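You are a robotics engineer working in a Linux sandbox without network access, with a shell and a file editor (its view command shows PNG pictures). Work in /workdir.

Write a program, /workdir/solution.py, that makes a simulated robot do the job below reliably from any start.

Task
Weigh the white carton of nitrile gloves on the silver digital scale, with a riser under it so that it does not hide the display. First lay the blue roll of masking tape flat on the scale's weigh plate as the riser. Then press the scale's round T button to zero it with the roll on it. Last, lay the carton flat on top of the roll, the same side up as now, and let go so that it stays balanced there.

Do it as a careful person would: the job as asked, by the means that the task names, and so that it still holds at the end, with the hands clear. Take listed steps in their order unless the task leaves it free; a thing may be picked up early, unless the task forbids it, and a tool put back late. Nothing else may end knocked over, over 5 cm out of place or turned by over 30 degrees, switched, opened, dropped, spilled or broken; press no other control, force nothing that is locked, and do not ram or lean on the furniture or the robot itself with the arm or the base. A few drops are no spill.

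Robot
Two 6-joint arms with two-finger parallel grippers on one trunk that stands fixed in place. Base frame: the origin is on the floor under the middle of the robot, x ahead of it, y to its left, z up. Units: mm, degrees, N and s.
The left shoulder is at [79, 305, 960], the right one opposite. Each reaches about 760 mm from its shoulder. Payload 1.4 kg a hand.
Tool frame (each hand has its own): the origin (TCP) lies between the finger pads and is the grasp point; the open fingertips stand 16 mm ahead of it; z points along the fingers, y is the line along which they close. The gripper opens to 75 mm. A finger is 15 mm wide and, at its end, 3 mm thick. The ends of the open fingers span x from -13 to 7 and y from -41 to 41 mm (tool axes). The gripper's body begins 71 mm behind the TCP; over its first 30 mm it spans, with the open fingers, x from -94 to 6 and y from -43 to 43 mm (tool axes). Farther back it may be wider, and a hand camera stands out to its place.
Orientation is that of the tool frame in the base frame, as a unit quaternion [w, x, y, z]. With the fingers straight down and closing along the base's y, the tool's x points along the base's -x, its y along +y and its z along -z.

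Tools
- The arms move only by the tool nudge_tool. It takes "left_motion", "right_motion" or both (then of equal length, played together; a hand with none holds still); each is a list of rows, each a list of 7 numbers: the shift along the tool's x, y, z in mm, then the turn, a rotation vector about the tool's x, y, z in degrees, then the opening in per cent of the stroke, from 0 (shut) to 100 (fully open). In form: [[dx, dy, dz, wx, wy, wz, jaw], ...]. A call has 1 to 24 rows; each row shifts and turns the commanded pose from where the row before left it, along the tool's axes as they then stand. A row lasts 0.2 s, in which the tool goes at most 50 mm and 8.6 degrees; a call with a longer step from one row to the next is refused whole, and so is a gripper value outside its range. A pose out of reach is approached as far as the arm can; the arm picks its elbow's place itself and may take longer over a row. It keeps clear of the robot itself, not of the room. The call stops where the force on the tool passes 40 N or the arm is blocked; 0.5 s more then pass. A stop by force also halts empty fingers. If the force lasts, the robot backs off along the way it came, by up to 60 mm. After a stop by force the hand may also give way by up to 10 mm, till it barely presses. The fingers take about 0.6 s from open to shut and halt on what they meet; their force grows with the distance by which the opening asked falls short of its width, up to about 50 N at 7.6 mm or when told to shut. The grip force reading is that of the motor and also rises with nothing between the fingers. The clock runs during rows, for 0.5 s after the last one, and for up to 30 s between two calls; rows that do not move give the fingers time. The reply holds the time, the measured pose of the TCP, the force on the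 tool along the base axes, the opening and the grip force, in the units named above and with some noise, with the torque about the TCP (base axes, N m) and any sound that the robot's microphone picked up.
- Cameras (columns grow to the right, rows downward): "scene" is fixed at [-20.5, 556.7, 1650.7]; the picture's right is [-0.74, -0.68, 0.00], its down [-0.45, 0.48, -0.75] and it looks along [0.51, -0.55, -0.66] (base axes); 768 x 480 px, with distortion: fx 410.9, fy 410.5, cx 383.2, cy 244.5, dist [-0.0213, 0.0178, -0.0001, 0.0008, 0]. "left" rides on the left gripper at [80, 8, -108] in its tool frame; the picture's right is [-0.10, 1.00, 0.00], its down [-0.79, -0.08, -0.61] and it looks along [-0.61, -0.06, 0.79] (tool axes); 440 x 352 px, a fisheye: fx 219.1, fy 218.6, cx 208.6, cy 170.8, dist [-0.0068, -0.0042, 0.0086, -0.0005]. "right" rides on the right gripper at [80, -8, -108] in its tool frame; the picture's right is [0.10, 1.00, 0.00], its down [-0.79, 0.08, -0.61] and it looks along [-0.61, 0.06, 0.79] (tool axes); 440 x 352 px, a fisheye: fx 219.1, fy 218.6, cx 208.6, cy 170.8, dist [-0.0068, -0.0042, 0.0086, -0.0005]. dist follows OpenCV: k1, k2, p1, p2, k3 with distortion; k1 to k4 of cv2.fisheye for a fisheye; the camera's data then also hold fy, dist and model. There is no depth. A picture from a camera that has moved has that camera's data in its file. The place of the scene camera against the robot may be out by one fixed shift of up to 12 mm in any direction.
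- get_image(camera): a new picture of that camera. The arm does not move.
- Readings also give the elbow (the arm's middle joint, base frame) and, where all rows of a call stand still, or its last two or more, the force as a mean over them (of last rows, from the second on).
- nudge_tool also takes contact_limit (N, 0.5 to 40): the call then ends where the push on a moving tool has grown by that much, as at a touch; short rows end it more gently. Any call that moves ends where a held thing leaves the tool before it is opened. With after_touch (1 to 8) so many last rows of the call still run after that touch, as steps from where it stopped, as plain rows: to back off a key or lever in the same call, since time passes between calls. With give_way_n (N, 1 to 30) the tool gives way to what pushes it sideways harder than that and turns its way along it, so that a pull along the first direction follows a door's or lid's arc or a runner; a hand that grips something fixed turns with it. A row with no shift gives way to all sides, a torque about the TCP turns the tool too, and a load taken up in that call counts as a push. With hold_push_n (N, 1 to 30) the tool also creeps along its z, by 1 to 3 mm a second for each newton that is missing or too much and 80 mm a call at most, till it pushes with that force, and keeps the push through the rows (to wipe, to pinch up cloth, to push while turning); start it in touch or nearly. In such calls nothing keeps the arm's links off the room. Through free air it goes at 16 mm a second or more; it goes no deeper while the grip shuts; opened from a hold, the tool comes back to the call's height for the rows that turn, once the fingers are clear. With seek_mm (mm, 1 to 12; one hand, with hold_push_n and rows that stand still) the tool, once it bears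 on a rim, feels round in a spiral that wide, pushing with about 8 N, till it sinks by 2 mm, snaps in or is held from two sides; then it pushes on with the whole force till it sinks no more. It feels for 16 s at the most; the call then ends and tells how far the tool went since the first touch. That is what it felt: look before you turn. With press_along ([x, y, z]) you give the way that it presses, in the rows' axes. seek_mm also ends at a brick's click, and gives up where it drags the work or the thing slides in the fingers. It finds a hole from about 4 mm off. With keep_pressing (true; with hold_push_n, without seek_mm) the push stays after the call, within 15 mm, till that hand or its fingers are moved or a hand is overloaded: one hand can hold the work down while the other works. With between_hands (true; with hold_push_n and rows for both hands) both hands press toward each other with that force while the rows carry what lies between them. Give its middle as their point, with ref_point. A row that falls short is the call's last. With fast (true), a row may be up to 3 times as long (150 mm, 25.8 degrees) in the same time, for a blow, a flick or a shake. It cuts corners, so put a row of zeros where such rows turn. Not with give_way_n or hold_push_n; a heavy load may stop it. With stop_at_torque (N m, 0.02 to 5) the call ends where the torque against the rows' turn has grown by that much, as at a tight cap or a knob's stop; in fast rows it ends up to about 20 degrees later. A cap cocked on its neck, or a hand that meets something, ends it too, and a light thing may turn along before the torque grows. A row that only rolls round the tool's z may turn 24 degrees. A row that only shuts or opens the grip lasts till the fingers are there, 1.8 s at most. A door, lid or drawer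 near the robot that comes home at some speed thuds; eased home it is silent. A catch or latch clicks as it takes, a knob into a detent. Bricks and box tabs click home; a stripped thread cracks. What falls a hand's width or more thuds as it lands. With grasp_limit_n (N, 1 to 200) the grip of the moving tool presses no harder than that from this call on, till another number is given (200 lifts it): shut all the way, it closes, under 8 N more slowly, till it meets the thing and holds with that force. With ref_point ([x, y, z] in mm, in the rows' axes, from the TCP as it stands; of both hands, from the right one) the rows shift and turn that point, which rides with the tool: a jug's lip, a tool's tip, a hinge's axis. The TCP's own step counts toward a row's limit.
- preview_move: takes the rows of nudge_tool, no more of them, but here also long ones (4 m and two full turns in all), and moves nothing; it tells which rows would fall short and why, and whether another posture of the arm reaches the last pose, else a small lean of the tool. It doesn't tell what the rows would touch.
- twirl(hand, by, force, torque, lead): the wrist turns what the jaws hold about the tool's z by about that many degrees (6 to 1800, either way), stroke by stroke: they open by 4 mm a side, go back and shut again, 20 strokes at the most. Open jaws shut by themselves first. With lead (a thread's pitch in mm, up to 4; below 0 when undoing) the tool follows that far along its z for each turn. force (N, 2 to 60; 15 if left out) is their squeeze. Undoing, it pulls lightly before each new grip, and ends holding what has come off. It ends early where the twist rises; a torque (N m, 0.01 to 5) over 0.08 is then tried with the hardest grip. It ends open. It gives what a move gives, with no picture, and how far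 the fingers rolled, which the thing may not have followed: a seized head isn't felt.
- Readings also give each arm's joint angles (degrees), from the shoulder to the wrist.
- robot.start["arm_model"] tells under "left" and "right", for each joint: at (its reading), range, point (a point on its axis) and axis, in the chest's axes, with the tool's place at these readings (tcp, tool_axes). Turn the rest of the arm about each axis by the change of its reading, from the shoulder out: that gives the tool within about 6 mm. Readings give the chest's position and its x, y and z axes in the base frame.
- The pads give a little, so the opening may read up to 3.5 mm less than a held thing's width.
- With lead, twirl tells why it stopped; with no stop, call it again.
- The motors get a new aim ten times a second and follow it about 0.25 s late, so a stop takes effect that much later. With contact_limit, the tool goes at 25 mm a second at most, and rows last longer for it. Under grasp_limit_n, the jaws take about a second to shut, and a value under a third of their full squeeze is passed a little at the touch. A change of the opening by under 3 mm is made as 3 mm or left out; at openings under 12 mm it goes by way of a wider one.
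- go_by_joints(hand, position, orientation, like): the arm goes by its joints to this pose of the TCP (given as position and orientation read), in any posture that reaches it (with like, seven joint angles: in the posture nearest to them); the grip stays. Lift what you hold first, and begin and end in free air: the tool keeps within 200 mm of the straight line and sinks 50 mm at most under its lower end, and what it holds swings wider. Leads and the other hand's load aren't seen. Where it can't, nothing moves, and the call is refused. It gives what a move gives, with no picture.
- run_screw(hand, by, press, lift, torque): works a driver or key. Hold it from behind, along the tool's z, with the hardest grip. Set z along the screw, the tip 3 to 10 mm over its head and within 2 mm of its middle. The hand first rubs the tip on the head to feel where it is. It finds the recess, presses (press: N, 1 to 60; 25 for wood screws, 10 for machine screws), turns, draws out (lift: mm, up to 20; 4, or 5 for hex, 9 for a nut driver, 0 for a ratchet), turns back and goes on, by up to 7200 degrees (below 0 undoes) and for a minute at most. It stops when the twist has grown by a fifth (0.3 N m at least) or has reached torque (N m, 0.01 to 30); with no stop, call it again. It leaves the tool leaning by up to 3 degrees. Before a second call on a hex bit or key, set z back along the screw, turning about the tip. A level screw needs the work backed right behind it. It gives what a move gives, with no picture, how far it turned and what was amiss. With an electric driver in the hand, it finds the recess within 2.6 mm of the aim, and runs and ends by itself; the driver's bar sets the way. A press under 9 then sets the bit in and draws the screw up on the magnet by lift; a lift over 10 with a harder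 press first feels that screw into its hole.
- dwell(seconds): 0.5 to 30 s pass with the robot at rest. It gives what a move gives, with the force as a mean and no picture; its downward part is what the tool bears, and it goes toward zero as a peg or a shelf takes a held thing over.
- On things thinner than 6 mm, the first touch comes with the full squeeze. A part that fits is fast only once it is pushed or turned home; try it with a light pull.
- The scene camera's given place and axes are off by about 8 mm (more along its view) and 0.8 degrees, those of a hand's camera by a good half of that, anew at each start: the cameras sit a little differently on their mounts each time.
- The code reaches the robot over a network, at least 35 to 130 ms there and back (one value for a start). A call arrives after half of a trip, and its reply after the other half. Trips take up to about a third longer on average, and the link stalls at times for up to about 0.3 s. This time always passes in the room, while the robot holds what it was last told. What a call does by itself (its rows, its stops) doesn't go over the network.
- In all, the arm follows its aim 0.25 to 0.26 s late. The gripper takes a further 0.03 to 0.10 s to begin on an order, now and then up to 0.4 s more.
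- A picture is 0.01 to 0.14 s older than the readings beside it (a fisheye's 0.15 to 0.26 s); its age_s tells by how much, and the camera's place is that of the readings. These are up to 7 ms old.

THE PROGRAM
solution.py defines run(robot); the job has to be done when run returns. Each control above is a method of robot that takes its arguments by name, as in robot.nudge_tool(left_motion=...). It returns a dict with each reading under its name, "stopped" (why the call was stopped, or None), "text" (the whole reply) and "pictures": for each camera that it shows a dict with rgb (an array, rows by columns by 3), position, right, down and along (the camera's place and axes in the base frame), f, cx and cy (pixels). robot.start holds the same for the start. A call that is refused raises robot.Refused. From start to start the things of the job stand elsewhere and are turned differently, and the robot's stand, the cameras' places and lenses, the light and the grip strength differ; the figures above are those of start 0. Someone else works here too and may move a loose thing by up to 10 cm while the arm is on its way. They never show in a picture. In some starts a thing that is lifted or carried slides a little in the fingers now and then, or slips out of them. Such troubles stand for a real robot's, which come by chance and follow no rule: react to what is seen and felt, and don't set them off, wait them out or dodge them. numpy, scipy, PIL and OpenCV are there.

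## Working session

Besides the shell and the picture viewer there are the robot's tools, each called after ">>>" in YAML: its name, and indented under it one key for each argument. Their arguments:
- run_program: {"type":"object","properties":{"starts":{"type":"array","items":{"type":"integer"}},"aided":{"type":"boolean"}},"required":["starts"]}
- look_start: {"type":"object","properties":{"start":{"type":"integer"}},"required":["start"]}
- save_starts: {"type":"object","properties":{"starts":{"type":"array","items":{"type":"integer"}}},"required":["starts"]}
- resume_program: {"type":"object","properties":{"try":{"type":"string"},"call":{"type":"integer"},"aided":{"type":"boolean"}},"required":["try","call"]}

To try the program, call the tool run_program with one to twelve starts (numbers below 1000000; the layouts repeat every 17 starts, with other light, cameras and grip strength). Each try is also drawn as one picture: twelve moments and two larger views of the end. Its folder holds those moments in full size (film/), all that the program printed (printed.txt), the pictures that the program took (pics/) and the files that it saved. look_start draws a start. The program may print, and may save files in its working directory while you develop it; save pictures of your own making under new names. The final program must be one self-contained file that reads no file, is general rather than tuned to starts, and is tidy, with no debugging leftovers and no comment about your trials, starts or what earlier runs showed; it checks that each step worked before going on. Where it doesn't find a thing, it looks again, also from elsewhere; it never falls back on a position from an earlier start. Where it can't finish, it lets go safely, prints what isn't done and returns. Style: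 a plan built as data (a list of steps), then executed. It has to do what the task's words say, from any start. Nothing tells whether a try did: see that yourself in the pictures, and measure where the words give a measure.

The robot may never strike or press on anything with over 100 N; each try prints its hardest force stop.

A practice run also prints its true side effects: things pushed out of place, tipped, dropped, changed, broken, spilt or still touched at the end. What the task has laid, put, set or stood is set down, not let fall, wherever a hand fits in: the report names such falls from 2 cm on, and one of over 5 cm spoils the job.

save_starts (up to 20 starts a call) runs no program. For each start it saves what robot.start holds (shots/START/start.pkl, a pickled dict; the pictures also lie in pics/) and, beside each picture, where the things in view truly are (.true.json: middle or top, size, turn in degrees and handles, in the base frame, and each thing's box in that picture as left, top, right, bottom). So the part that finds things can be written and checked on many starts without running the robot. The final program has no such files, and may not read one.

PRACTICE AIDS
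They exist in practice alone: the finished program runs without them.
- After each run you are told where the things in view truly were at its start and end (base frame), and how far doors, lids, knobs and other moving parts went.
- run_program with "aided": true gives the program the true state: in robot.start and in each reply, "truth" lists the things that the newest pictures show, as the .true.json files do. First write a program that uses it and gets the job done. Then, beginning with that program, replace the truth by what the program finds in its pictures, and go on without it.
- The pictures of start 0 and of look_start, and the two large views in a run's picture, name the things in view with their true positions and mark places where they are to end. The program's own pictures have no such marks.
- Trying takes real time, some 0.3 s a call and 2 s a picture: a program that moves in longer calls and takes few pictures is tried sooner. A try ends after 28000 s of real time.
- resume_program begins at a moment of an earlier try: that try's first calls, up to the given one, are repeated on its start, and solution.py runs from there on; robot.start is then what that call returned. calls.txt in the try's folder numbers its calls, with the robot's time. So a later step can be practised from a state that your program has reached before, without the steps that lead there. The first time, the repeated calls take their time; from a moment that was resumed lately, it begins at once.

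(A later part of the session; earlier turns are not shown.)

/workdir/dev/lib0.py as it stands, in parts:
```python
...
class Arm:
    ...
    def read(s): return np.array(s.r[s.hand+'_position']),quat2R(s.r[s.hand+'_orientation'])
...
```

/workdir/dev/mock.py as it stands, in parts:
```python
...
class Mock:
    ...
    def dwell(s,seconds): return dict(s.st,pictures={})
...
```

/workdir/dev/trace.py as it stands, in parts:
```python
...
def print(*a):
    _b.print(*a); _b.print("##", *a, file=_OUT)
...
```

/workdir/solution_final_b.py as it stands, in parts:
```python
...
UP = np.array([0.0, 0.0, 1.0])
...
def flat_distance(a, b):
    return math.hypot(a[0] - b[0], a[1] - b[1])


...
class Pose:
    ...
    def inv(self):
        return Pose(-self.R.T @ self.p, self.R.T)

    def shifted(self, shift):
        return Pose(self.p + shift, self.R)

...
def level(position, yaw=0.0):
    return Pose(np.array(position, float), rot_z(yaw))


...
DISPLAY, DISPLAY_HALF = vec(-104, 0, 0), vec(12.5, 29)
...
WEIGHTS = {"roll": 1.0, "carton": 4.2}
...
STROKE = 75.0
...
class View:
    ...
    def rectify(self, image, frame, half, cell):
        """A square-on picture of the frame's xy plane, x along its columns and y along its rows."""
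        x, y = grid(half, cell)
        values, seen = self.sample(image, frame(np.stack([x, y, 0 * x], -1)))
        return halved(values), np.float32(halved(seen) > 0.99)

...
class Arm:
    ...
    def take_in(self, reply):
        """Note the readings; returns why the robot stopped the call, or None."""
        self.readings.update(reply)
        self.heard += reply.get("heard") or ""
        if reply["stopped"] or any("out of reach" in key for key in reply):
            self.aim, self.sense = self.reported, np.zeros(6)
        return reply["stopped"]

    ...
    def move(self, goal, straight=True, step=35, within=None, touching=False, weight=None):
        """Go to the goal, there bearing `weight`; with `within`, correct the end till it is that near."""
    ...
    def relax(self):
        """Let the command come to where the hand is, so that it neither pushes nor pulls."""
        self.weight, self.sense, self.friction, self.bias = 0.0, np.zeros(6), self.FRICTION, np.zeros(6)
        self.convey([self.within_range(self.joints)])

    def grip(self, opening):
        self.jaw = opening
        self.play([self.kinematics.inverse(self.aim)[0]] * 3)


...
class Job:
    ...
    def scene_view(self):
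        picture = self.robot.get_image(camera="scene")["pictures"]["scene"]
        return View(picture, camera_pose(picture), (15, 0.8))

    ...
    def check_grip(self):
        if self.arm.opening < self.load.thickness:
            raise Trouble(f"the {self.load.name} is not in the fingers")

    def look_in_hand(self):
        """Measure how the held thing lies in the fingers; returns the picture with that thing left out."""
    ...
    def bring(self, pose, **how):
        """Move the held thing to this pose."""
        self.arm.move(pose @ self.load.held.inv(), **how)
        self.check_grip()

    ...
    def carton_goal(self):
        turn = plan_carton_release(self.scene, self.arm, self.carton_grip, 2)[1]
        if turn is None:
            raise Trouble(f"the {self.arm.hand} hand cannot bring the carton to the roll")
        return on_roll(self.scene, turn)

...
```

View /tmp/x.png

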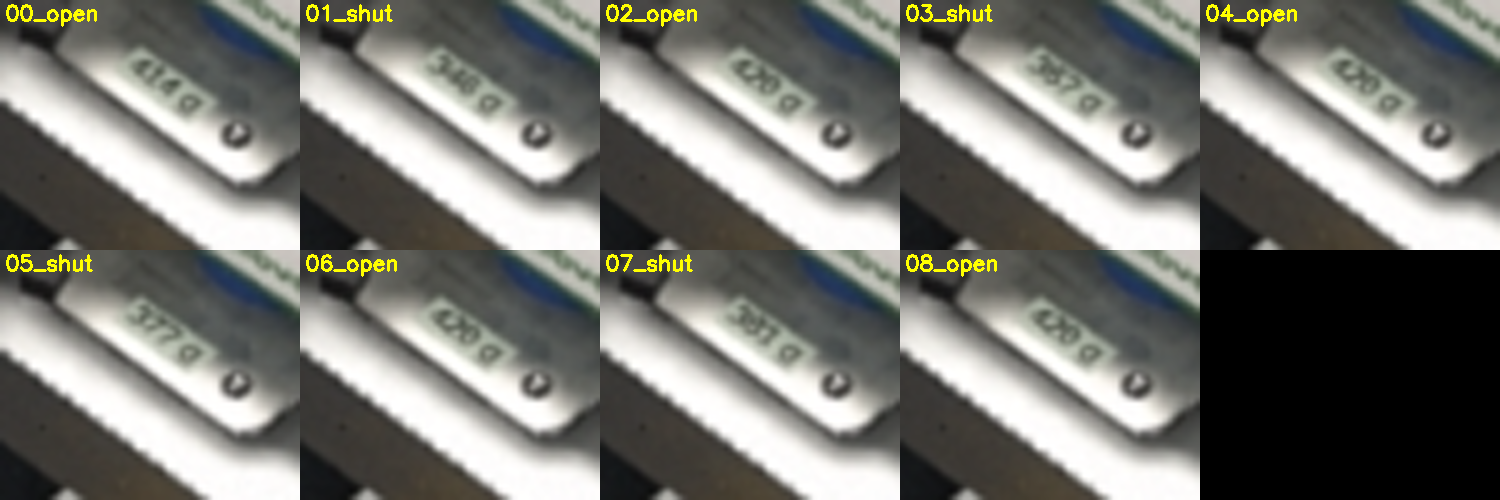

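```bash
cd /workdir; grep -n "def lit_width" -A24 solution.py; grep -n "^DISPLAY\|^STROKE\|^CARTON_HALF\|^WEIGHTS" solution.py; grep -n "^class View" -A62 solution.py; sed -n 739,818p solution.py; sed -n 1314,1317p solution.py
```

```text
487:def lit_width(view, scale):
488-    """How wide the writing on the display is, or None if it is not all in sight."""
489-    cell = 0.75
490-    light, seen = view.rectify(view.light, scale @ level(DISPLAY), DISPLAY_HALF - [4, 2.5], cell)
491-    if not seen.all():
492-        return None
493-    dark = blur(light, 1.0)
494-    dark = np.percentile(dark, 85) - dark.min(axis=1)
495-    inked = np.flatnonzero(dark > 0.45 * dark.max())
496-    return cell * np.ptp(inked) if dark.max() > 0.12 else None
497-
498-
499-# ---------------------------------------------------------------- finding the carton by its print
500-
501-# The lettering on the carton, drawn in dots from no ink to full ink.
502-PRODUCT = """
503-            ..                .
504-           .##.              ##+ .++                    ..    .++
505-.#+    +#.  ++   ..          +#. .##                 .+####+  .##
506-+##+   ##.      .##.          .  .##                +#######. .##
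507-+###+  ##.  ++ .####+ .++++. .+. .##   .+##+       .##+.  .+  .##   .+##+  .++   .++  ++#+.   .+##+.
508-+####+.##.  ## .####+ .####+ +#+ .##  .#####+      +##.       .##  +###### .##.  ##. ######. .###++
509-+########.  ##  .##.  .###.  +#+ .##  ##+  ##+     +##    ..  .##  ##+ .##+ +#+ .## +##  +#+++##+.
510-+##+#####.  ##  .##.  .##.   +#+ .##..###++##+     +##    +#+ .## .##.  +## .##.+#+ +##++##+..####+
511-+##..####.  ##. .##.  .##.   +#+ .##..###++++.     .##.   +#+ .## .##.  +#+  #####  +##....   ..+##+
164:DISPLAY, DISPLAY_HALF = vec(-104, 0, 0), vec(12.5, 29)
168:CARTON_HALF = vec(61, 107.5, 33)
173:WEIGHTS = {"roll": 1.0, "carton": 4.2}
179:STROKE = 75.0
422:DISPLAY_SIDES = oblong(DISPLAY, DISPLAY_HALF, 3, 2)
205:class View:
206-    """A picture, the place it was taken from, and which of its pixels show the room."""
207-
208-    def __init__(self, picture, pose, doubt=(25.0, 1.0)):
209-        self.pose, self.doubt = pose, doubt
210-        self.focal, self.centre = vec(picture["f"], picture["fy"]), vec(picture["cx"], picture["cy"])
211-        self.dist, self.fisheye = picture["dist"], picture["model"] == "fisheye"
212-        red, green, blue = cv2.split(np.asarray(picture["rgb"], np.float32))
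213-        self.red = red
214-        self.light = np.log((red + green + blue) / 3 + 12)
215-        self.blue = (blue - red) / (blue + red + 30)
216-        self.green = (2 * green - red - blue) / (2 * green + red + blue + 60)
217-        self.clear = np.zeros_like(red)
218-        self.clear[1:-1, 1:-1] = 1
219-        if self.fisheye:
220-            rows, columns = np.indices(red.shape)
221-            self.clear[np.hypot(columns - self.centre[0], rows - self.centre[1]) > 240] = 0
222-
223-    def project(self, points):
224-        x, y, z = np.moveaxis(self.pose.inv()(points), -1, 0)
225-        off = np.hypot(x, y) + 1e-9
226-        angle = np.minimum(np.arctan2(off, z), 1.4 if self.fisheye else 1.1)
227-        if self.fisheye:
228-            radius = angle * np.polyval([*self.dist[::-1], 1], angle ** 2)
229-            return np.stack([x, y], -1) * (radius / off)[..., None] * self.focal + self.centre
230-        k1, k2, p1, p2, k3 = self.dist
231-        x, y, square = x * np.tan(angle) / off, y * np.tan(angle) / off, np.tan(angle) ** 2
232-        gain = np.polyval([k3, k2, k1, 1], square) + 2 * (p1 * y + p2 * x)
233-        return np.stack([x * gain + p2 * square, y * gain + p1 * square], -1) * self.focal + self.centre
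234-
235-    def hide(self, points, margin=5):
236-        """Leave out what lies behind the convex body with these corners."""
237-        hull = cv2.convexHull(np.round(self.project(points)).astype(np.int32))
238-        cv2.fillConvexPoly(self.clear, hull, 0)
239-        cv2.polylines(self.clear, [hull], True, 0, 2 * margin)
240-
241-    def sample(self, image, points):
242-        """The image's values at points in space, and whether the points are in sight."""
243-        pixels = self.project(points)
244-        return pick(image, pixels), pick(self.clear, pixels) > 0.99
245-
246-    def rectify(self, image, frame, half, cell):
247-        """A square-on picture of the frame's xy plane, x along its columns and y along its rows."""
248-        x, y = grid(half, cell)
249-        values, seen = self.sample(image, frame(np.stack([x, y, 0 * x], -1)))
250-        return halved(values), np.float32(halved(seen) > 0.99)
251-
252-    def span(self, point, size):
253-        """How many pixels a thing of this size covers at that point."""
254-        return size * self.focal[0] / np.linalg.norm(point - self.pose.p)
255-
256-    def at_height(self, point, height):
257-        """Where the line of sight to the point passes this height."""
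258-        return self.pose.p + (point - self.pose.p) * (height - self.pose.p[2]) / (point[2] - self.pose.p[2])
259-
260-    def height_doubt(self, point):
261-        return math.hypot(self.doubt[0], math.radians(self.doubt[1]) * flat_distance(point, self.pose.p))
262-
263-
264-def grid(half, cell):
265-    """Sample points, two by two to a cell, of a rectangle about the origin."""
266-    return np.meshgrid(*((np.arange(-2 * n, 2 * n + 2) - 0.5) * cell / 2 for n in np.round(vec(*half) / cell)))
267-
    # Moving

    def give(self, joints):
        """Degrees by which each joint gives way to each newton of the load."""
        lever = jacobian(lambda q: self.kinematics.forward(q)(self.load_at)[2:], joints)[1][0]
        return np.degrees(np.degrees(lever) / 1000 / self.STIFFNESS)

    def route(self, goal, straight, step, least=1):
        """Shares of the way to the goal with the joint readings there, starting and ending gently."""
        start = self.pose
        first, last = (self.kinematics.inverse(pose)[0] for pose in (start, goal))
        turn = rotvec(goal.R @ start.R.T)
        length = max(np.linalg.norm(goal.p - start.p), 6 * np.linalg.norm(turn), 4 * np.abs(last - first).max())
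        count = max(least, math.ceil(1.6 * length / step))
        for share in 0.5 - 0.5 * np.cos(np.linspace(0, math.pi, count + 1)[1:]):
            pose = Pose(start.p + share * (goal.p - start.p), rot(share * turn) @ start.R)
            joints = self.kinematics.inverse(pose)[0] if straight else first + share * (last - first)
            yield share, joints - self.offsets

    def aims(self, route, weight):
        """Commands that keep the joints on the route against friction and a load that changes to `weight`."""
        resting, before, aims = self.joints, self.weight, []
        for share, joints in route:
            turning = np.abs(joints - resting) > 0.1
            self.sense = np.where(turning, np.sign(joints - resting), self.sense)
            resting = np.where(turning, joints, resting)
            self.weight = before + share * (weight - before)
            aims.append(self.within_range(resting + self.lead(resting)))
        return aims

    def within_range(self, joints):
        return np.clip(joints, *(self.kinematics.range + [0.5, -0.5]).T)

    def lead(self, joints):
        return self.bias + self.sense * self.friction + (self.weight * self.give(joints) if self.weight else 0)

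    def adapt(self, turned):
        """Learn from how much farther than expected the joints that turned trail their command."""
        miss = (self.kinematics.inverse(self.aim)[0] - self.joints - self.lead(self.joints)) * turned
        if np.abs(miss).max() < 1.5 + 0.3 * self.weight:
            self.bias = np.clip(self.bias + 0.5 * miss, -1 - 0.3 * self.weight, 1 + 0.3 * self.weight)
            self.friction = np.clip(self.friction + 0.25 * miss * self.sense, 0.3 * self.FRICTION, 3 * self.FRICTION)

    def take_in(self, reply):
        """Note the readings; returns why the robot stopped the call, or None."""
        self.readings.update(reply)
        self.heard += reply.get("heard") or ""
        if reply["stopped"] or any("out of reach" in key for key in reply):
            self.aim, self.sense = self.reported, np.zeros(6)
        return reply["stopped"]

    def play(self, aims):
        """Pass through these commands, one row each."""
        jaw, rows = float(100 * self.jaw / STROKE), []
        while aims or rows:
            while aims and len(rows) < 18:
                aim, aims = self.kinematics.forward(aims[0]), aims[1:]
                step, self.aim = self.aim.inv() @ aim, aim
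                turn = rotvec(step.R)
                parts = math.ceil(max(np.linalg.norm(step.p) / 48, np.linalg.norm(turn) / 8.4, 1e-9))
                rows += [[*map(float, rot(-turn * i / parts) @ step.p / parts), *map(float, turn / parts), jaw]
                         for i in range(parts)]
            stopped = self.take_in(self.robot.nudge_tool(**{f"{self.hand}_motion": rows[:24]}))
            if stopped:
                return stopped
            rows = rows[24:]
        return None

    def convey(self, aims):
        """Pass through these commands by the joints: rows count as blocked while a heavy load bends the wrist."""
        for joints in aims:
            aim = self.kinematics.forward(joints)
            x, y, z, w = map(float, Rotation.from_matrix(aim.R).as_quat())
            reply = self.robot.go_by_joints(hand=self.hand, position=aim.p.tolist(), orientation=[w, x, y, z],
                                            like=np.insert(joints, 2, 0).tolist())
            self.aim = aim
            if self.take_in(reply):
                return reply["stopped"]
        return self.take_in(self.robot.dwell(seconds=0.8))

    def scene_view(self):
        picture = self.robot.get_image(camera="scene")["pictures"]["scene"]
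        return View(picture, camera_pose(picture), (15, 0.8))
```

```bash
cd /workdir; cat > dev/settle_tail.py <<'E'


_set_down = Job.set_down
_count = [0]
def _shot(job, tag):
    job.arm.take_in(job.robot.dwell(seconds=1.0))
    view = job.scene_view()
    im, _ = view.rectify(view.light, job.scene.scale @ level(DISPLAY), (35, 55), 0.75)
    im = np.exp(im)
    cv2.imwrite(f"x_{_count[0]:02d}_{tag}.png", np.uint8(np.clip(im, 0, 255)))
    print(_count[0], tag, np.round(job.arm.pose.p, 1), job.arm.opening)
    _count[0] += 1

def _experiment(job, pose):
    arm, load = job.arm, job.load
    if load.name != "carton" or flat_distance(pose.p, job.scene.roll.p) > 30 or _count[0]:
        return _set_down(job, pose)
    for k in range(10):
        arm.move(pose.shifted(-3 * UP) @ load.held.inv(), step=6, touching=True, weight=0)
        arm.relax()
        if k % 2:
            wide = arm.opening
            for jaw in (wide - 4, wide - 1, wide + 2, wide + 5.1):
                arm.grip(min(jaw, STROKE))
        arm.grip(STROKE)
        _shot(job, "C" if k % 2 else "A")
        arm.grip(0)
        arm.grip(STROKE)
        _shot(job, "B")
        arm.grip(0)
        job.check_grip()
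        arm.move(arm.pose, weight=WEIGHTS["carton"], touching=True)
        job.bring(job.carton_goal().shifted(30 * UP), step=80)
        job.look_in_hand()
        pose = job.carton_goal()
        job.bring(pose.shifted(12 * UP), step=60, within=4)
    _set_down(job, pose)
Job.set_down = _experiment
E
cat solution_final_b.py dev/settle_tail.py > solution.py; python3 -c "import ast;ast.parse(open('solution.py').read())"
```

```text
(no output)
```

>>> run_program:
  starts: [12809,10607,4001,11708,13910,15011,7304,9506,16112,219]

```text
start 12809: the program ran to its end; ended at 529 s after 402 calls; force stops 0; side effects: none; picture: runs/040_start12809/film.png
truly, at the start (base frame, mm): masking tape middle [569.0, 210.0, 952.0], turned 63.0 degrees; digital scale pan top [503.0, -10.0, 958.0], turned -90.0 degrees; digital scale tare button middle [399.0, -65.0, 959.0], slid to -0.0 (shut 0.0, open 2.0); box of nitrile gloves middle [540.0, -270.0, 1098.0], turned -90.0 degrees; bolt middle [466.0, -241.0, 960.0], turned -96.0 degrees; bolt middle [478.0, -237.0, 953.0], turned -94.0 degrees; bolt middle [488.0, -238.0, 960.0], turned -97.0 degrees; bolt middle [556.0, -302.0, 953.0], turned 97.0 degrees; bolt middle [510.0, -237.0, 953.0], turned -70.0 degrees; parts bin middle [540.0, -270.0, 1002.0], turned -90.0 degrees; bolt middle [525.0, -236.0, 956.0], turned -89.0 degrees; digital scale middle [485.0, -10.0, 949.0], turned -90.0 degrees; bolt middle [539.0, -237.0, 953.0], turned -105.0 degrees; bolt middle [549.0, -239.0, 959.0], turned -112.0 degrees
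truly, at the end (base frame, mm): masking tape middle [502.0, -12.0, 970.0], turned 40.0 degrees; digital scale pan top [503.0, -10.0, 958.0], turned -90.0 degrees; digital scale tare button middle [399.0, -65.0, 959.0], slid to -0.0 (shut 0.0, open 2.0); box of nitrile gloves middle [502.0, -9.0, 1016.0], turned -89.0 degrees; bolt middle [465.0, -241.0, 959.0], turned -96.0 degrees; bolt middle [488.0, -238.0, 960.0], turned -97.0 degrees; bolt middle [542.0, -303.0, 953.0], turned 86.0 degrees; bolt middle [510.0, -237.0, 953.0], turned -70.0 degrees; parts bin middle [540.0, -270.0, 1002.0], turned -90.0 degrees; bolt middle [556.0, -302.0, 953.0], turned 97.0 degrees; bolt middle [525.0, -236.0, 956.0], turned -89.0 degrees; bolt middle [571.0, -302.0, 953.0], turned 107.0 degrees; bolt middle [539.0, -237.0, 953.0], turned -105.0 degrees; bolt middle [549.0, -239.0, 959.0], turned -112.0 degrees; bolt middle [604.0, -303.0, 953.0], turned 79.0 degrees; bolt middle [572.0, -237.0, 953.0], turned -86.0 degrees
truly, parts that move: digital scale tare button slides from 0 (shut) to 2 (open) mm: -0 at the start, -0 to 0.6 on the way, -0 at the end
0 A [ 509.3   87.8 1012.5] 74.9
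1 B [ 509.5   88.  1012. ] 74.5
2 C [ 509.2   88.5 1011.7] 74.9
3 B [ 509.3   88.6 1011.3] 74.9
4 A [ 507.7   88.9 1011.7] 74.9
5 B [ 507.5   88.8 1011.9] 74.9
6 C [ 506.3   90.3 1012.2] 74.9
7 B [ 506.4   90.6 1011.9] 74.9
8 A [ 502.9   91.6 1010.8] 74.9
9 B [ 502.8   91.6 1011.3] 74.9
10 C [ 500.4   91.1 1012.2] 74.9
11 B [ 500.6   91.3 1011.5] 74.9
12 A [ 495.7   93.  1011.1] 74.9
13 B [ 495.9   93.  1011.5] 74.9
14 C [ 493.9   94.  1010.7] 74.9
15 B [ 494.1   94.1 1011.3] 74.9
16 A [ 489.6   93.6 1011.3] 74.9
17 B [ 489.8   93.9 1011.4] 74.9
18 C [ 487.8   94.3 1011.2] 74.9
19 B [ 487.8   94.7 1011. ] 74.9
This has not worked yet: lay the carton on the roll.
While trying to lay the carton on the roll: no grip on the carton is within reach.
This has not worked yet: lay the carton on the roll.
While trying to lay the carton on the roll: no grip on the carton is within reach.
This has not worked yet: lay the carton on the roll.
While trying to lay the carton on the roll: no grip on the carton is within reach.
This has not worked yet: lay the carton on the roll.
While trying to lay the carton on the roll: no grip on the carton is within reach.
This has not worked yet: lay the carton on the roll.
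Not done: lay the carton on the roll; take the hands clear.

start 10607: the program ran to its end; ended at 625 s after 353 calls; force stops 0; side effects: none; picture: runs/040_start10607/film.png
truly, at the start (base frame, mm): masking tape middle [573.0, 248.0, 952.0], turned -7.0 degrees; digital scale pan top [688.0, 42.0, 958.0], turned -90.0 degrees; digital scale tare button middle [584.0, -13.0, 959.0], slid to -0.0 (shut 0.0, open 2.0); box of nitrile gloves middle [690.0, -270.0, 1098.0], turned -90.0 degrees; bolt middle [616.0, -303.0, 958.0], turned 82.0 degrees; bolt middle [629.0, -303.0, 953.0], turned 95.0 degrees; bolt middle [637.0, -299.0, 961.0], turned 78.0 degrees; bolt middle [662.0, -302.0, 953.0], turned 66.0 degrees; bolt middle [672.0, -305.0, 958.0], turned 86.0 degrees; bolt middle [692.0, -303.0, 953.0], turned 86.0 degrees; parts bin middle [690.0, -270.0, 1002.0], turned -90.0 degrees
truly, at the end (base frame, mm): masking tape middle [687.0, 38.0, 970.0], turned -23.0 degrees; digital scale pan top [689.0, 42.0, 958.0], turned -90.0 degrees; digital scale tare button middle [585.0, -13.0, 959.0], slid to -0.0 (shut 0.0, open 2.0); box of nitrile gloves middle [615.0, 106.0, 1005.0], turned -70.0 degrees; bolt middle [609.0, -381.0, 953.0], turned 94.0 degrees; bolt middle [624.0, -375.0, 953.0], turned 106.0 degrees; bolt middle [639.0, -371.0, 953.0], turned 117.0 degrees; bolt middle [644.0, -363.0, 960.0], turned 99.0 degrees; bolt middle [669.0, -359.0, 953.0], turned 88.0 degrees; bolt middle [680.0, -357.0, 958.0], turned 107.0 degrees; parts bin middle [684.0, -318.0, 1002.0], turned -68.0 degrees; bolt middle [697.0, -348.0, 953.0], turned 108.0 degrees; bolt middle [711.0, -342.0, 953.0], turned 119.0 degrees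; bolt middle [725.0, -336.0, 953.0], turned 130.0 degrees
truly, parts that move: digital scale tare button slides from 0 (shut) to 2 (open) mm: -0 at the start, -0 to 2 on the way, -0 at the end
0 A [ 627.8  -60.7 1015.5] 75.0
1 B [ 627.9  -60.9 1014.8] 75.0
2 C [ 623.9  -60.2 1015.1] 75.0
3 B [ 624.1  -60.2 1014.6] 75.0
4 A [ 618.9  -57.  1027.8] 75.0
5 B [ 619.   -56.8 1027.7] 75.0
6 C [ 610.4  -63.  1030.9] 75.0
7 B [ 609.8  -63.2 1030.7] 75.0
8 A [ 609.2  -60.4 1032.3] 75.0
9 B [ 609.1  -60.4 1032.2] 75.0
While trying to lay the carton on the roll: the carton is not in the fingers.
This has not worked yet: lay the carton on the roll.
While trying to lay the carton on the roll: cannot find the scale.
This has not worked yet: lay the carton on the roll.
While trying to lay the carton on the roll: cannot find the scale.
This has not worked yet: lay the carton on the roll.
While trying to lay the carton on the roll: cannot find the scale.
This has not worked yet: lay the carton on the roll.
While trying to lay the carton on the roll: cannot find the scale.
This has not worked yet: lay the carton on the roll.
Not done: lay the carton on the roll; take the hands clear.

start 4001: the program ran to its end; ended at 405 s after 312 calls; force stops 0; side effects: none; picture: runs/040_start4001/film.png
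truly, at the start (base frame, mm): masking tape middle [618.0, 379.0, 952.0], turned -141.0 degrees; digital scale pan top [599.0, 90.0, 958.0], turned -90.0 degrees; digital scale tare button middle [495.0, 35.0, 959.0], slid to -0.0 (shut 0.0, open 2.0); box of nitrile gloves middle [690.0, -170.0, 1098.0], turned -90.0 degrees; bolt middle [629.0, -203.0, 953.0], turned 95.0 degrees; digital scale middle [581.0, 90.0, 949.0], turned -90.0 degrees; bolt middle [637.0, -199.0, 961.0], turned 78.0 degrees; bolt middle [662.0, -202.0, 953.0], turned 66.0 degrees; bolt middle [672.0, -205.0, 958.0], turned 86.0 degrees; bolt middle [692.0, -203.0, 953.0], turned 86.0 degrees; bolt middle [706.0, -202.0, 953.0], turned 97.0 degrees; raw timing cover middle [328.0, -684.0, 735.0], turned -93.0 degrees; parts bin middle [690.0, -170.0, 1002.0], turned -90.0 degrees; bolt middle [721.0, -202.0, 953.0], turned 107.0 degrees; chip brush middle [80.0, -630.0, 759.0], turned -87.0 degrees
truly, at the end (base frame, mm): masking tape middle [600.0, 95.0, 970.0], turned -169.0 degrees; digital scale pan top [599.0, 90.0, 958.0], turned -90.0 degrees; digital scale tare button middle [495.0, 35.0, 959.0], slid to -0.0 (shut 0.0, open 2.0); box of nitrile gloves middle [596.0, 98.0, 1016.0], turned -84.0 degrees; bolt middle [629.0, -203.0, 953.0], turned 95.0 degrees; bolt middle [637.0, -199.0, 961.0], turned 78.0 degrees; bolt middle [662.0, -202.0, 953.0], turned 66.0 degrees; raw timing cover middle [328.0, -684.0, 735.0], turned -93.0 degrees; bolt middle [672.0, -205.0, 958.0], turned 86.0 degrees; chip brush middle [80.0, -630.0, 759.0], turned -87.0 degrees; digital scale middle [581.0, 90.0, 949.0], turned -90.0 degrees; bolt middle [692.0, -203.0, 953.0], turned 86.0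 degrees
truly, parts that move: digital scale tare button slides from 0 (shut) to 2 (open) mm: -0 at the start, -0 to 1.5 on the way, -0 at the end
0 A [ 589.5  182.9 1011.4] 75.1
1 B [ 589.7  183.5 1011. ] 74.7
2 C [ 588.3  183.8 1011.4] 74.5
3 B [ 588.3  183.7 1010.9] 75.1
4 A [ 584.   184.3 1010.7] 75.1
5 B [ 583.9  184.4 1011.1] 74.9
6 C [ 582.   184.5 1011.6] 74.9
7 B [ 582.2  184.8 1010.8] 75.1
8 A [ 580.8  185.7 1010.9] 74.9
9 B [ 580.8  185.8 1010.9] 75.1
10 C [ 576.7  186.5 1011.4] 75.1
11 B [ 576.7  186.4 1010.7] 75.1
12 A [ 576.1  186.2 1010.6] 74.9
13 B [ 576.3  186.4 1010.5] 74.9
14 C [ 574.2  186.9 1011. ] 75.1
15 B [ 574.1  186.7 1010.4] 74.9
16 A [ 572.1  186.5 1010. ] 74.9
17 B [ 572.1  186.6 1010.2] 75.1
18 C [ 570.1  187.7 1010.7] 75.1
19 B [ 569.8  187.3 1010.1] 75.1
Done: the carton lies on the roll on the zeroed scale.

start 11708: the program ran to its end; ended at 419 s after 329 calls; force stops 0; side effects: none; picture: runs/040_start11708/film.png
truly, at the start (base frame, mm): masking tape middle [582.0, 263.0, 952.0], turned -57.0 degrees; digital scale pan top [538.0, 72.0, 958.0], turned -90.0 degrees; digital scale tare button middle [434.0, 17.0, 959.0], slid to -0.0 (shut 0.0, open 2.0); box of nitrile gloves middle [540.0, -220.0, 1098.0], turned -90.0 degrees; digital scale middle [520.0, 72.0, 949.0], turned -90.0 degrees; bolt middle [488.0, -188.0, 960.0], turned -97.0 degrees; parts bin middle [540.0, -220.0, 1002.0], turned -90.0 degrees; bolt middle [525.0, -186.0, 956.0], turned -89.0 degrees; raw timing cover middle [178.0, -734.0, 735.0], turned -93.0 degrees; bolt middle [539.0, -187.0, 953.0], turned -105.0 degrees; bolt middle [549.0, -189.0, 959.0], turned -112.0 degrees; bolt middle [572.0, -187.0, 953.0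], turned -86.0 degrees
truly, at the end (base frame, mm): masking tape middle [542.0, 75.0, 970.0], turned -81.0 degrees; digital scale pan top [538.0, 72.0, 958.0], turned -90.0 degrees; digital scale tare button middle [434.0, 17.0, 959.0], slid to -0.0 (shut 0.0, open 2.0); box of nitrile gloves middle [542.0, 76.0, 1016.0], turned -88.0 degrees; bolt middle [488.0, -188.0, 960.0], turned -97.0 degrees; parts bin middle [540.0, -220.0, 1002.0], turned -90.0 degrees; bolt middle [525.0, -186.0, 956.0], turned -89.0 degrees; bolt middle [539.0, -187.0, 953.0], turned -105.0 degrees; bolt middle [549.0, -189.0, 959.0], turned -112.0 degrees; bolt middle [597.0, -188.0, 953.0], turned -110.0 degrees; digital scale middle [520.0, 72.0, 949.0], turned -90.0 degrees; bolt middle [628.0, -187.0, 953.0], turned -94.0 degrees
truly, parts that move: digital scale tare button slides from 0 (shut) to 2 (open) mm: -0 at the start, -0 to 1.8 on the way, -0 at the end
0 A [ 524.7  165.3 1013.4] 75.0
1 B [ 524.8  165.5 1012.9] 75.0
2 C [ 524.7  167.7 1013.2] 74.5
3 B [ 524.7  167.8 1012.9] 74.8
4 A [ 522.6  168.6 1013.6] 74.8
5 B [ 522.6  168.7 1013.3] 74.5
6 C [ 519.7  169.8 1013.6] 75.0
7 B [ 519.5  169.5 1013.8] 74.5
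8 A [ 511.3  171.5 1013.3] 74.5
9 B [ 511.4  171.6 1012.8] 74.5
10 C [ 506.9  172.5 1013.3] 75.0
11 B [ 506.8  172.4 1013.1] 74.8
12 A [ 505.6  171.9 1013. ] 74.8
13 B [ 505.7  172.2 1012.7] 75.0
14 C [ 503.1  173.3 1013.1] 75.0
15 B [ 503.1  172.8 1011.1] 74.5
16 A [ 495.   173.1 1012.8] 75.0
17 B [ 495.1  173.3 1012.4] 75.0
18 C [ 489.2  173.6 1010.3] 75.0
19 B [ 489.2  174.2 1011.7] 75.0
Done: the carton lies on the roll on the zeroed scale.

start 13910: the program ran to its end; ended at 468 s after 375 calls; force stops 0; side effects: none; picture: runs/040_start13910/film.png
truly, at the start (base frame, mm): masking tape middle [608.0, 220.0, 952.0], turned 80.0 degrees; digital scale pan top [538.0, -18.0, 958.0], turned -90.0 degrees; digital scale tare button middle [434.0, -73.0, 959.0], slid to -0.0 (shut 0.0, open 2.0); box of nitrile gloves middle [540.0, -320.0, 1098.0], turned -90.0 degrees; bolt middle [487.0, -349.0, 961.0], turned 78.0 degrees; bolt middle [522.0, -355.0, 958.0], turned 86.0 degrees; bolt middle [542.0, -353.0, 953.0], turned 86.0 degrees; bolt middle [510.0, -287.0, 953.0], turned -70.0 degrees; parts bin middle [540.0, -320.0, 1002.0], turned -90.0 degrees; bolt middle [525.0, -286.0, 956.0], turned -89.0 degrees; bolt middle [539.0, -287.0, 953.0], turned -105.0 degrees; bolt middle [549.0, -289.0, 959.0], turned -112.0 degrees; digital scale middle [520.0, -18.0, 949.0], turned -90.0 degrees
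truly, at the end (base frame, mm): masking tape middle [540.0, -24.0, 970.0], turned 51.0 degrees; digital scale pan top [538.0, -18.0, 958.0], turned -90.0 degrees; digital scale tare button middle [434.0, -73.0, 959.0], slid to -0.0 (shut 0.0, open 2.0); box of nitrile gloves middle [533.0, -26.0, 1016.0], turned -89.0 degrees; bolt middle [466.0, -353.0, 958.0], turned 82.0 degrees; bolt middle [487.0, -349.0, 961.0], turned 78.0 degrees; bolt middle [465.0, -291.0, 959.0], turned -96.0 degrees; bolt middle [478.0, -287.0, 953.0], turned -95.0 degrees; bolt middle [488.0, -288.0, 960.0], turned -97.0 degrees; bolt middle [522.0, -355.0, 958.0], turned 86.0 degrees; bolt middle [510.0, -287.0, 953.0], turned -70.0 degrees; bolt middle [542.0, -353.0, 953.0], turned 86.0 degrees; parts bin middle [540.0, -320.0, 1002.0], turned -90.0 degrees; bolt middle [525.0, -286.0, 956.0], turned -89.0 degrees; bolt middle [556.0, -352.0, 953.0], turned 97.0 degrees; bolt middle [539.0, -287.0, 953.0], turned -104.0 degrees
truly, parts that move: digital scale tare button slides from 0 (shut) to 2 (open) mm: -0 at the start, -0 to 2 on the way, -0 at the end
While trying to zero the scale with its T button: the roll has shifted.
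This has not worked yet: zero the scale with its T button.
0 A [ 519.5   74.3 1018.5] 75.0
1 B [ 519.3   74.2 1018.1] 74.8
2 C [ 516.7   75.3 1019. ] 74.8
3 B [ 516.4   75.5 1018.8] 75.0
4 A [ 514.1   76.8 1019.6] 75.0
5 B [ 514.    76.5 1019.7] 75.0
6 C [ 511.8   76.4 1021.6] 74.8
7 B [ 511.6   76.1 1021. ] 74.8
8 A [ 508.7   77.9 1020.6] 74.8
9 B [ 508.7   77.5 1020. ] 74.8
10 C [ 505.6   78.4 1019.2] 74.8
11 B [ 505.3   78.1 1019.3] 74.8
12 A [ 504.6   80.4 1019.3] 74.8
13 B [ 503.7   80.7 1019.4] 74.8
14 C [ 499.5   80.9 1019.5] 75.0
15 B [ 499.1   81.  1019. ] 74.6
16 A [ 494.2   84.5 1017.1] 74.6
17 B [ 494.2   85.  1018. ] 74.8
18 C [ 488.7   85.4 1018.4] 75.0
19 B [ 489.    85.2 1018.6] 74.8
Done: the carton lies on the roll on the zeroed scale.

start 15011: the program ran to its end; ended at 683 s after 453 calls; force stops 0; side effects: none; picture: runs/040_start15011/film.png
truly, at the start (base frame, mm): masking tape middle [620.0, 244.0, 952.0], turned 101.0 degrees; digital scale pan top [588.0, 70.0, 958.0], turned -90.0 degrees; digital scale tare button middle [484.0, 15.0, 959.0], slid to -0.0 (shut 0.0, open 2.0); box of nitrile gloves middle [590.0, -220.0, 1098.0], turned -90.0 degrees; bolt middle [502.0, -253.0, 953.0], turned 75.0 degrees; bolt middle [516.0, -253.0, 958.0], turned 82.0 degrees; bolt middle [529.0, -253.0, 953.0], turned 95.0 degrees; bolt middle [537.0, -249.0, 961.0], turned 78.0 degrees; bolt middle [497.0, -188.0, 953.0], turned -109.0 degrees; bolt middle [562.0, -252.0, 953.0], turned 66.0 degrees; bolt middle [516.0, -191.0, 960.0], turned -96.0 degrees; bolt middle [572.0, -255.0, 958.0], turned 86.0 degrees; bolt middle [528.0, -187.0, 953.0], turned -94.0 degrees; bolt middle [538.0, -188.0, 960.0], turned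 -97.0 degrees; bolt middle [592.0, -253.0, 953.0], turned 86.0 degrees; bolt middle [560.0, -187.0, 953.0], turned -70.0 degrees
truly, at the end (base frame, mm): masking tape middle [586.0, 68.0, 970.0], turned 86.0 degrees; digital scale pan top [588.0, 70.0, 958.0], turned -90.0 degrees; box of nitrile gloves middle [477.0, 16.0, 991.0], turned -67.0 degrees; bolt middle [502.0, -253.0, 953.0], turned 75.0 degrees; bolt middle [516.0, -253.0, 958.0], turned 82.0 degrees; bolt middle [529.0, -253.0, 953.0], turned 95.0 degrees; bolt middle [537.0, -249.0, 961.0], turned 78.0 degrees; bolt middle [497.0, -188.0, 953.0], turned -109.0 degrees; bolt middle [562.0, -252.0, 953.0], turned 66.0 degrees; bolt middle [515.0, -191.0, 959.0], turned -96.0 degrees; bolt middle [572.0, -255.0, 958.0], turned 86.0 degrees; bolt middle [528.0, -187.0, 953.0], turned -94.0 degrees; bolt middle [538.0, -188.0, 960.0], turned -97.0 degrees; bolt middle [592.0, -253.0, 953.0], turned 86.0 degrees; bolt middle [606.0, -252.0, 953.0], turned 97.0 degrees; bolt middle [560.0, -187.0, 953.0], turned -70.0 degrees
truly, parts that move: digital scale tare button slides from 0 (shut) to 2 (open) mm: -0 at the start, -0 to 2 on the way, 2 at the end
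0 A [ 609.3  162.8 1012. ] 75.0
1 B [ 609.3  162.7 1011.5] 74.5
2 C [ 607.6  163.3 1011.5] 75.0
3 B [ 607.7  163.4 1011. ] 75.0
4 A [ 606.8  165.4 1011.2] 75.0
5 B [ 606.7  165.5 1011.3] 75.0
6 C [ 605.1  165.4 1011.2] 74.8
7 B [ 605.2  165.8 1010.9] 75.0
8 A [ 601.8  167.3 1012.3] 75.0
9 B [ 601.6  167.5 1011. ] 75.0
10 C [ 598.2  166.4 1010.7] 75.0
11 B [ 598.3  166.6 1010.3] 75.0
12 A [ 596.5  165.8 1012.5] 75.0
13 B [ 596.6  166.8 1011.5] 75.0
14 C [ 593.3  165.1 1022. ] 75.0
15 B [ 593.5  166.6 1021.6] 75.0
16 A [ 590.4  167.3 1022. ] 75.0
17 B [ 590.8  168.2 1021. ] 75.0
18 C [ 589.5  173.2 1020.3] 74.8
19 B [ 589.5  174.1 1021.2] 74.5
This has not worked yet: lay the carton on the roll.
While trying to lay the carton on the roll: no grip on the carton is within reach.
This has not worked yet: lay the carton on the roll.
While trying to lay the carton on the roll: no grip on the carton is within reach.
This has not worked yet: lay the carton on the roll.
While trying to lay the carton on the roll: no grip on the carton is within reach.
This has not worked yet: lay the carton on the roll.
While trying to lay the carton on the roll: no grip on the carton is within reach.
This has not worked yet: lay the carton on the roll.
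Not done: lay the carton on the roll; take the hands clear.

start 7304: the program ran to its end; ended at 430 s after 334 calls; force stops 0; side effects: none; picture: runs/040_start7304/film.png
truly, at the start (base frame, mm): masking tape middle [577.0, 254.0, 952.0], turned -157.0 degrees; digital scale pan top [588.0, -10.0, 958.0], turned -90.0 degrees; digital scale tare button middle [484.0, -65.0, 959.0], slid to -0.0 (shut 0.0, open 2.0); box of nitrile gloves middle [690.0, -270.0, 1098.0], turned -90.0 degrees; bolt middle [616.0, -303.0, 958.0], turned 82.0 degrees; bolt middle [616.0, -241.0, 960.0], turned -96.0 degrees; bolt middle [628.0, -237.0, 953.0], turned -94.0 degrees; bolt middle [637.0, -299.0, 961.0], turned 78.0 degrees; bolt middle [638.0, -238.0, 960.0], turned -97.0 degrees; bolt middle [660.0, -237.0, 953.0], turned -70.0 degrees; bolt middle [672.0, -305.0, 958.0], turned 86.0 degrees; bolt middle [675.0, -236.0, 956.0], turned -89.0 degrees; bolt middle [692.0, -303.0, 953.0], turned 86.0 degrees; bolt middle [689.0, -237.0, 953.0], turned -105.0 degrees; digital scale middle [570.0, -10.0, 949.0], turned -90.0 degrees; parts bin middle [690.0, -270.0, 1002.0], turned -90.0 degrees
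truly, at the end (base frame, mm): masking tape middle [589.0, -12.0, 970.0], turned 174.0 degrees; digital scale pan top [588.0, -10.0, 958.0], turned -90.0 degrees; digital scale tare button middle [484.0, -65.0, 959.0], slid to -0.0 (shut 0.0, open 2.0); box of nitrile gloves middle [595.0, -14.0, 1016.0], turned -84.0 degrees; bolt middle [616.0, -303.0, 958.0], turned 82.0 degrees; bolt middle [637.0, -299.0, 961.0], turned 78.0 degrees; bolt middle [615.0, -241.0, 960.0], turned -96.0 degrees; bolt middle [628.0, -237.0, 953.0], turned -94.0 degrees; bolt middle [638.0, -238.0, 960.0], turned -97.0 degrees; bolt middle [672.0, -305.0, 958.0], turned 86.0 degrees; bolt middle [660.0, -237.0, 953.0], turned -70.0 degrees; bolt middle [692.0, -303.0, 953.0], turned 86.0 degrees; bolt middle [675.0, -236.0, 956.0], turned -89.0 degrees; parts bin middle [690.0, -270.0, 1002.0], turned -90.0 degrees; bolt middle [689.0, -237.0, 953.0], turned -105.0 degrees; bolt middle [699.0, -239.0, 959.0], turned -112.0 degrees
truly, parts that move: digital scale tare button slides from 0 (shut) to 2 (open) mm: -0 at the start, -0 to 1.1 on the way, -0 at the end
0 A [ 581.7 -107.4 1015.2] 75.0
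1 B [ 581.8 -107.3 1014.2] 75.0
2 C [ 581.3 -106.9 1015.5] 74.8
3 B [ 581.5 -106.8 1014.6] 75.0
4 A [ 581.1 -106.4 1014.9] 75.0
5 B [ 581.3 -106.8 1014.5] 74.8
6 C [ 579.2 -108.7 1014.9] 75.0
7 B [ 579.2 -108.8 1015.1] 74.8
8 A [ 576.7 -109.9 1015.4] 75.0
9 B [ 576.9 -109.9 1014.5] 75.0
10 C [ 573.6 -110.9 1014.4] 74.8
11 B [ 573.6 -111.  1014.8] 75.0
12 A [ 570.3 -111.2 1014.7] 74.8
13 B [ 570.3 -111.4 1014.5] 75.0
14 C [ 569.9 -113.3 1016.5] 75.0
15 B [ 570.1 -114.1 1015.2] 75.0
16 A [ 567.5 -113.3 1014.5] 75.0
17 B [ 567.4 -113.5 1014.3] 75.0
18 C [ 567.2 -114.6 1014.4] 74.8
19 B [ 567.3 -114.6 1014.6] 75.0
Done: the carton lies on the roll on the zeroed scale.

start 9506: the program ran to its end; ended at 437 s after 352 calls; force stops 0; side effects: none; picture: runs/040_start9506/film.png
truly, at the start (base frame, mm): masking tape middle [506.0, 324.0, 952.0], turned -45.0 degrees; digital scale pan top [588.0, 131.0, 958.0], turned -90.0 degrees; digital scale tare button middle [484.0, 76.0, 959.0], slid to -0.0 (shut 0.0, open 2.0); box of nitrile gloves middle [590.0, -170.0, 1098.0], turned -90.0 degrees; bolt middle [516.0, -141.0, 960.0], turned -96.0 degrees; bolt middle [528.0, -137.0, 953.0], turned -94.0 degrees; bolt middle [538.0, -138.0, 960.0], turned -97.0 degrees; raw timing cover middle [228.0, -684.0, 735.0], turned -93.0 degrees; bolt middle [560.0, -137.0, 953.0], turned -70.0 degrees; digital scale middle [570.0, 131.0, 949.0], turned -90.0 degrees; parts bin middle [590.0, -170.0, 1002.0], turned -90.0 degrees; bolt middle [575.0, -136.0, 956.0], turned -89.0 degrees; bolt middle [589.0, -137.0, 953.0], turned -105.0 degrees; bolt middle [599.0, -139.0, 959.0], turned -112.0 degrees
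truly, at the end (base frame, mm): masking tape middle [587.0, 131.0, 970.0], turned -62.0 degrees; digital scale pan top [588.0, 131.0, 958.0], turned -90.0 degrees; digital scale tare button middle [484.0, 76.0, 959.0], slid to -0.0 (shut 0.0, open 2.0); box of nitrile gloves middle [591.0, 126.0, 1016.0], turned -96.0 degrees; bolt middle [515.0, -141.0, 959.0], turned -96.0 degrees; bolt middle [528.0, -137.0, 953.0], turned -94.0 degrees; bolt middle [538.0, -138.0, 960.0], turned -97.0 degrees; parts bin middle [590.0, -170.0, 1002.0], turned -90.0 degrees; bolt middle [560.0, -137.0, 953.0], turned -70.0 degrees; digital scale middle [570.0, 131.0, 949.0], turned -90.0 degrees; bolt middle [575.0, -136.0, 956.0], turned -89.0 degrees; bolt middle [589.0, -137.0, 953.0], turned -105.0 degrees; bolt middle [599.0, -139.0, 959.0], turned -112.0 degrees; bolt middle [622.0, -137.0, 953.0], turned -86.0 degrees; raw timing cover middle [228.0, -684.0, 735.0], turned -93.0 degrees; bolt middle [647.0, -138.0, 953.0], turned -110.0 degrees
truly, parts that move: digital scale tare button slides from 0 (shut) to 2 (open) mm: -0 at the start, -0 to 2 on the way, -0 at the end
While trying to zero the scale with its T button: the roll has shifted.
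This has not worked yet: zero the scale with its T button.
0 A [ 589.3  230.6 1013.3] 75.1
1 B [ 589.3  230.8 1012.5] 75.1
2 C [ 586.7  230.6 1012.5] 75.1
3 B [ 586.6  230.7 1011.9] 75.1
4 A [ 587.3  232.1 1012.4] 74.9
5 B [ 587.2  232.3 1012.2] 74.9
6 C [ 586.4  232.8 1012.7] 74.9
7 B [ 586.4  233.7 1012.3] 75.1
8 A [ 584.3  232.7 1012.2] 75.1
9 B [ 584.2  232.8 1012.5] 74.9
10 C [ 582.2  235.2 1012.2] 75.1
11 B [ 582.2  235.4 1012.2] 75.1
12 A [ 579.1  235.8 1012.2] 75.1
13 B [ 579.   235.9 1012. ] 74.9
14 C [ 578.2  237.6 1011.7] 74.5
15 B [ 578.3  237.6 1011.5] 75.1
16 A [ 574.1  235.6 1012. ] 75.1
17 B [ 574.   235.2 1012. ] 75.1
18 C [ 573.4  238.6 1012.3] 75.1
19 B [ 573.4  238.5 1012.3] 75.1
Done: the carton lies on the roll on the zeroed scale.

start 16112: the program ran to its end; ended at 411 s after 318 calls; force stops 0; side effects: none; picture: runs/040_start16112/film.png
truly, at the start (base frame, mm): masking tape middle [595.0, 299.0, 952.0], turned -57.0 degrees; digital scale pan top [610.0, 90.0, 958.0], turned -90.0 degrees; digital scale tare button middle [506.0, 35.0, 959.0], slid to -0.0 (shut 0.0, open 2.0); box of nitrile gloves middle [690.0, -170.0, 1098.0], turned -90.0 degrees; bolt middle [616.0, -141.0, 960.0], turned -96.0 degrees; digital scale middle [592.0, 90.0, 949.0], turned -90.0 degrees; bolt middle [628.0, -137.0, 953.0], turned -94.0 degrees; bolt middle [638.0, -138.0, 960.0], turned -97.0 degrees; bolt middle [660.0, -137.0, 953.0], turned -70.0 degrees; bolt middle [675.0, -136.0, 956.0], turned -89.0 degrees; raw timing cover middle [328.0, -684.0, 735.0], turned -93.0 degrees; parts bin middle [690.0, -170.0, 1002.0], turned -90.0 degrees; bolt middle [689.0, -137.0, 953.0], turned -105.0 degrees; bolt middle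 [699.0, -139.0, 959.0], turned -112.0 degrees
truly, at the end (base frame, mm): masking tape middle [613.0, 86.0, 970.0], turned -78.0 degrees; digital scale pan top [610.0, 90.0, 958.0], turned -90.0 degrees; digital scale tare button middle [506.0, 35.0, 959.0], slid to -0.0 (shut 0.0, open 2.0); box of nitrile gloves middle [605.0, 89.0, 1016.0], turned -91.0 degrees; bolt middle [615.0, -141.0, 959.0], turned -96.0 degrees; raw timing cover middle [328.0, -684.0, 735.0], turned -93.0 degrees; digital scale middle [592.0, 90.0, 949.0], turned -90.0 degrees; bolt middle [628.0, -137.0, 953.0], turned -94.0 degrees; bolt middle [638.0, -138.0, 960.0], turned -97.0 degrees; bolt middle [660.0, -137.0, 953.0], turned -70.0 degrees
truly, parts that move: digital scale tare button slides from 0 (shut) to 2 (open) mm: -0 at the start, -0 to 2 on the way, -0 at the end
0 A [ 613.5  181.1 1012.6] 75.0
1 B [ 613.4  180.7 1012.1] 75.0
2 C [ 613.3  183.  1011.3] 74.8
3 B [ 613.3  183.4 1011.7] 74.7
4 A [ 612.3  184.2 1012.3] 74.7
5 B [ 612.4  184.4 1012. ] 74.9
6 C [ 610.7  184.5 1012.4] 74.6
7 B [ 610.8  184.5 1011.5] 74.8
8 A [ 607.7  185.  1011.5] 75.0
9 B [ 608.   185.3 1011.7] 75.0
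10 C [ 605.9  184.9 1012.1] 74.8
11 B [ 606.1  184.9 1011.6] 75.0
12 A [ 601.2  187.2 1011.9] 75.0
13 B [ 601.   187.2 1010.8] 75.0
14 C [ 601.2  186.3 1011.8] 74.7
15 B [ 601.1  185.6 1012.1] 75.0
16 A [ 595.9  188.8 1013.3] 75.0
17 B [ 596.1  188.9 1013. ] 75.0
18 C [ 590.   188.8 1011.8] 75.0
19 B [ 590.   189.4 1011.2] 75.0
Done: the carton lies on the roll on the zeroed scale.

start 219: the program ran to its end; ended at 562 s after 406 calls; force stops 0; side effects: none; picture: runs/040_start219/film.png
truly, at the start (base frame, mm): masking tape middle [506.0, 216.0, 952.0], turned -128.0 degrees; digital scale pan top [551.0, -10.0, 958.0], turned -90.0 degrees; digital scale tare button middle [447.0, -65.0, 959.0], slid to -0.0 (shut 0.0, open 2.0); box of nitrile gloves middle [640.0, -270.0, 1098.0], turned -90.0 degrees; bolt middle [566.0, -303.0, 958.0], turned 82.0 degrees; bolt middle [566.0, -241.0, 960.0], turned -96.0 degrees; bolt middle [579.0, -303.0, 953.0], turned 95.0 degrees; bolt middle [578.0, -237.0, 953.0], turned -94.0 degrees; bolt middle [587.0, -299.0, 961.0], turned 78.0 degrees; bolt middle [588.0, -238.0, 960.0], turned -97.0 degrees; bolt middle [612.0, -302.0, 953.0], turned 66.0 degrees; bolt middle [610.0, -237.0, 953.0], turned -70.0 degrees; bolt middle [622.0, -305.0, 958.0], turned 86.0 degrees; bolt middle [625.0, -236.0, 956.0], turned -89.0 degrees; bolt middle [642.0, -303.0, 953.0], turned 86.0 degrees; bolt middle [639.0, -237.0, 953.0], turned -105.0 degrees
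truly, at the end (base frame, mm): masking tape middle [552.0, -12.0, 970.0], turned -138.0 degrees; digital scale pan top [551.0, -10.0, 958.0], turned -90.0 degrees; digital scale tare button middle [447.0, -65.0, 959.0], slid to -0.0 (shut 0.0, open 2.0); box of nitrile gloves middle [546.0, -38.0, 1016.0], turned -82.0 degrees; bolt middle [566.0, -303.0, 958.0], turned 82.0 degrees; bolt middle [579.0, -303.0, 953.0], turned 95.0 degrees; bolt middle [587.0, -299.0, 961.0], turned 78.0 degrees; bolt middle [565.0, -241.0, 959.0], turned -96.0 degrees; bolt middle [612.0, -302.0, 953.0], turned 66.0 degrees; bolt middle [578.0, -237.0, 953.0], turned -94.0 degrees; bolt middle [588.0, -238.0, 960.0], turned -97.0 degrees; bolt middle [622.0, -305.0, 958.0], turned 86.0 degrees; bolt middle [610.0, -237.0, 953.0], turned -70.0 degrees; bolt middle [642.0, -303.0, 953.0], turned 86.0 degrees; bolt middle [625.0, -236.0, 956.0], turned -89.0 degrees; parts bin middle [640.0, -270.0, 1002.0], turned -90.0 degrees
truly, parts that move: digital scale tare button slides from 0 (shut) to 2 (open) mm: -0 at the start, -0 to 1.4 on the way, -0 at the end
While trying to lay the roll on the weigh plate: the left arm was stopped (stopped in row 5 (left hand): the held thing left the tool; the commanded pose is now the measured one).
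This has not worked yet: lay the roll on the weigh plate.
0 A [ 548.8   78.4 1017.4] 75.1
1 B [ 548.8   78.6 1017. ] 74.5
2 C [ 548.7   78.1 1016.5] 75.1
3 B [ 548.9   78.3 1016.3] 75.1
4 A [ 548.2   80.7 1016.1] 75.1
5 B [ 548.1   80.7 1016.6] 75.1
6 C [ 545.8   82.2 1016.7] 74.8
7 B [ 545.4   82.5 1016.9] 75.1
8 A [ 540.5   81.6 1017.1] 75.1
9 B [ 540.6   81.6 1017.1] 75.1
10 C [ 537.8   84.5 1016.8] 75.1
11 B [ 537.2   84.6 1016.7] 75.1
12 A [ 526.7   79.5 1029.5] 74.8
13 B [ 526.4   79.4 1029.5] 75.1
14 C [ 521.8   83.4 1028.3] 74.5
15 B [ 520.5   84.3 1029.5] 74.8
While trying to lay the carton on the roll: the carton is not in the fingers.
This has not worked yet: lay the carton on the roll.
While trying to lay the carton on the roll: cannot find the roll.
This has not worked yet: lay the carton on the roll.
While trying to lay the carton on the roll: the carton is not where it was.
This has not worked yet: lay the carton on the roll.
While trying to lay the carton on the roll: the carton is not where it was.
This has not worked yet: lay the carton on the roll.
While trying to lay the carton on the roll: the carton is not where it was.
This has not worked yet: lay the carton on the roll.
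Not done: lay the carton on the roll; take the hands clear.
```

```bash
cd /workdir; cp solution_final_b.py solution.py; ls -d runs/040*
```

```text
runs/040_start10607
runs/040_start11708
runs/040_start12809
runs/040_start13910
runs/040_start15011
runs/040_start16112
runs/040_start219
runs/040_start4001
runs/040_start7304
runs/040_start9506
```

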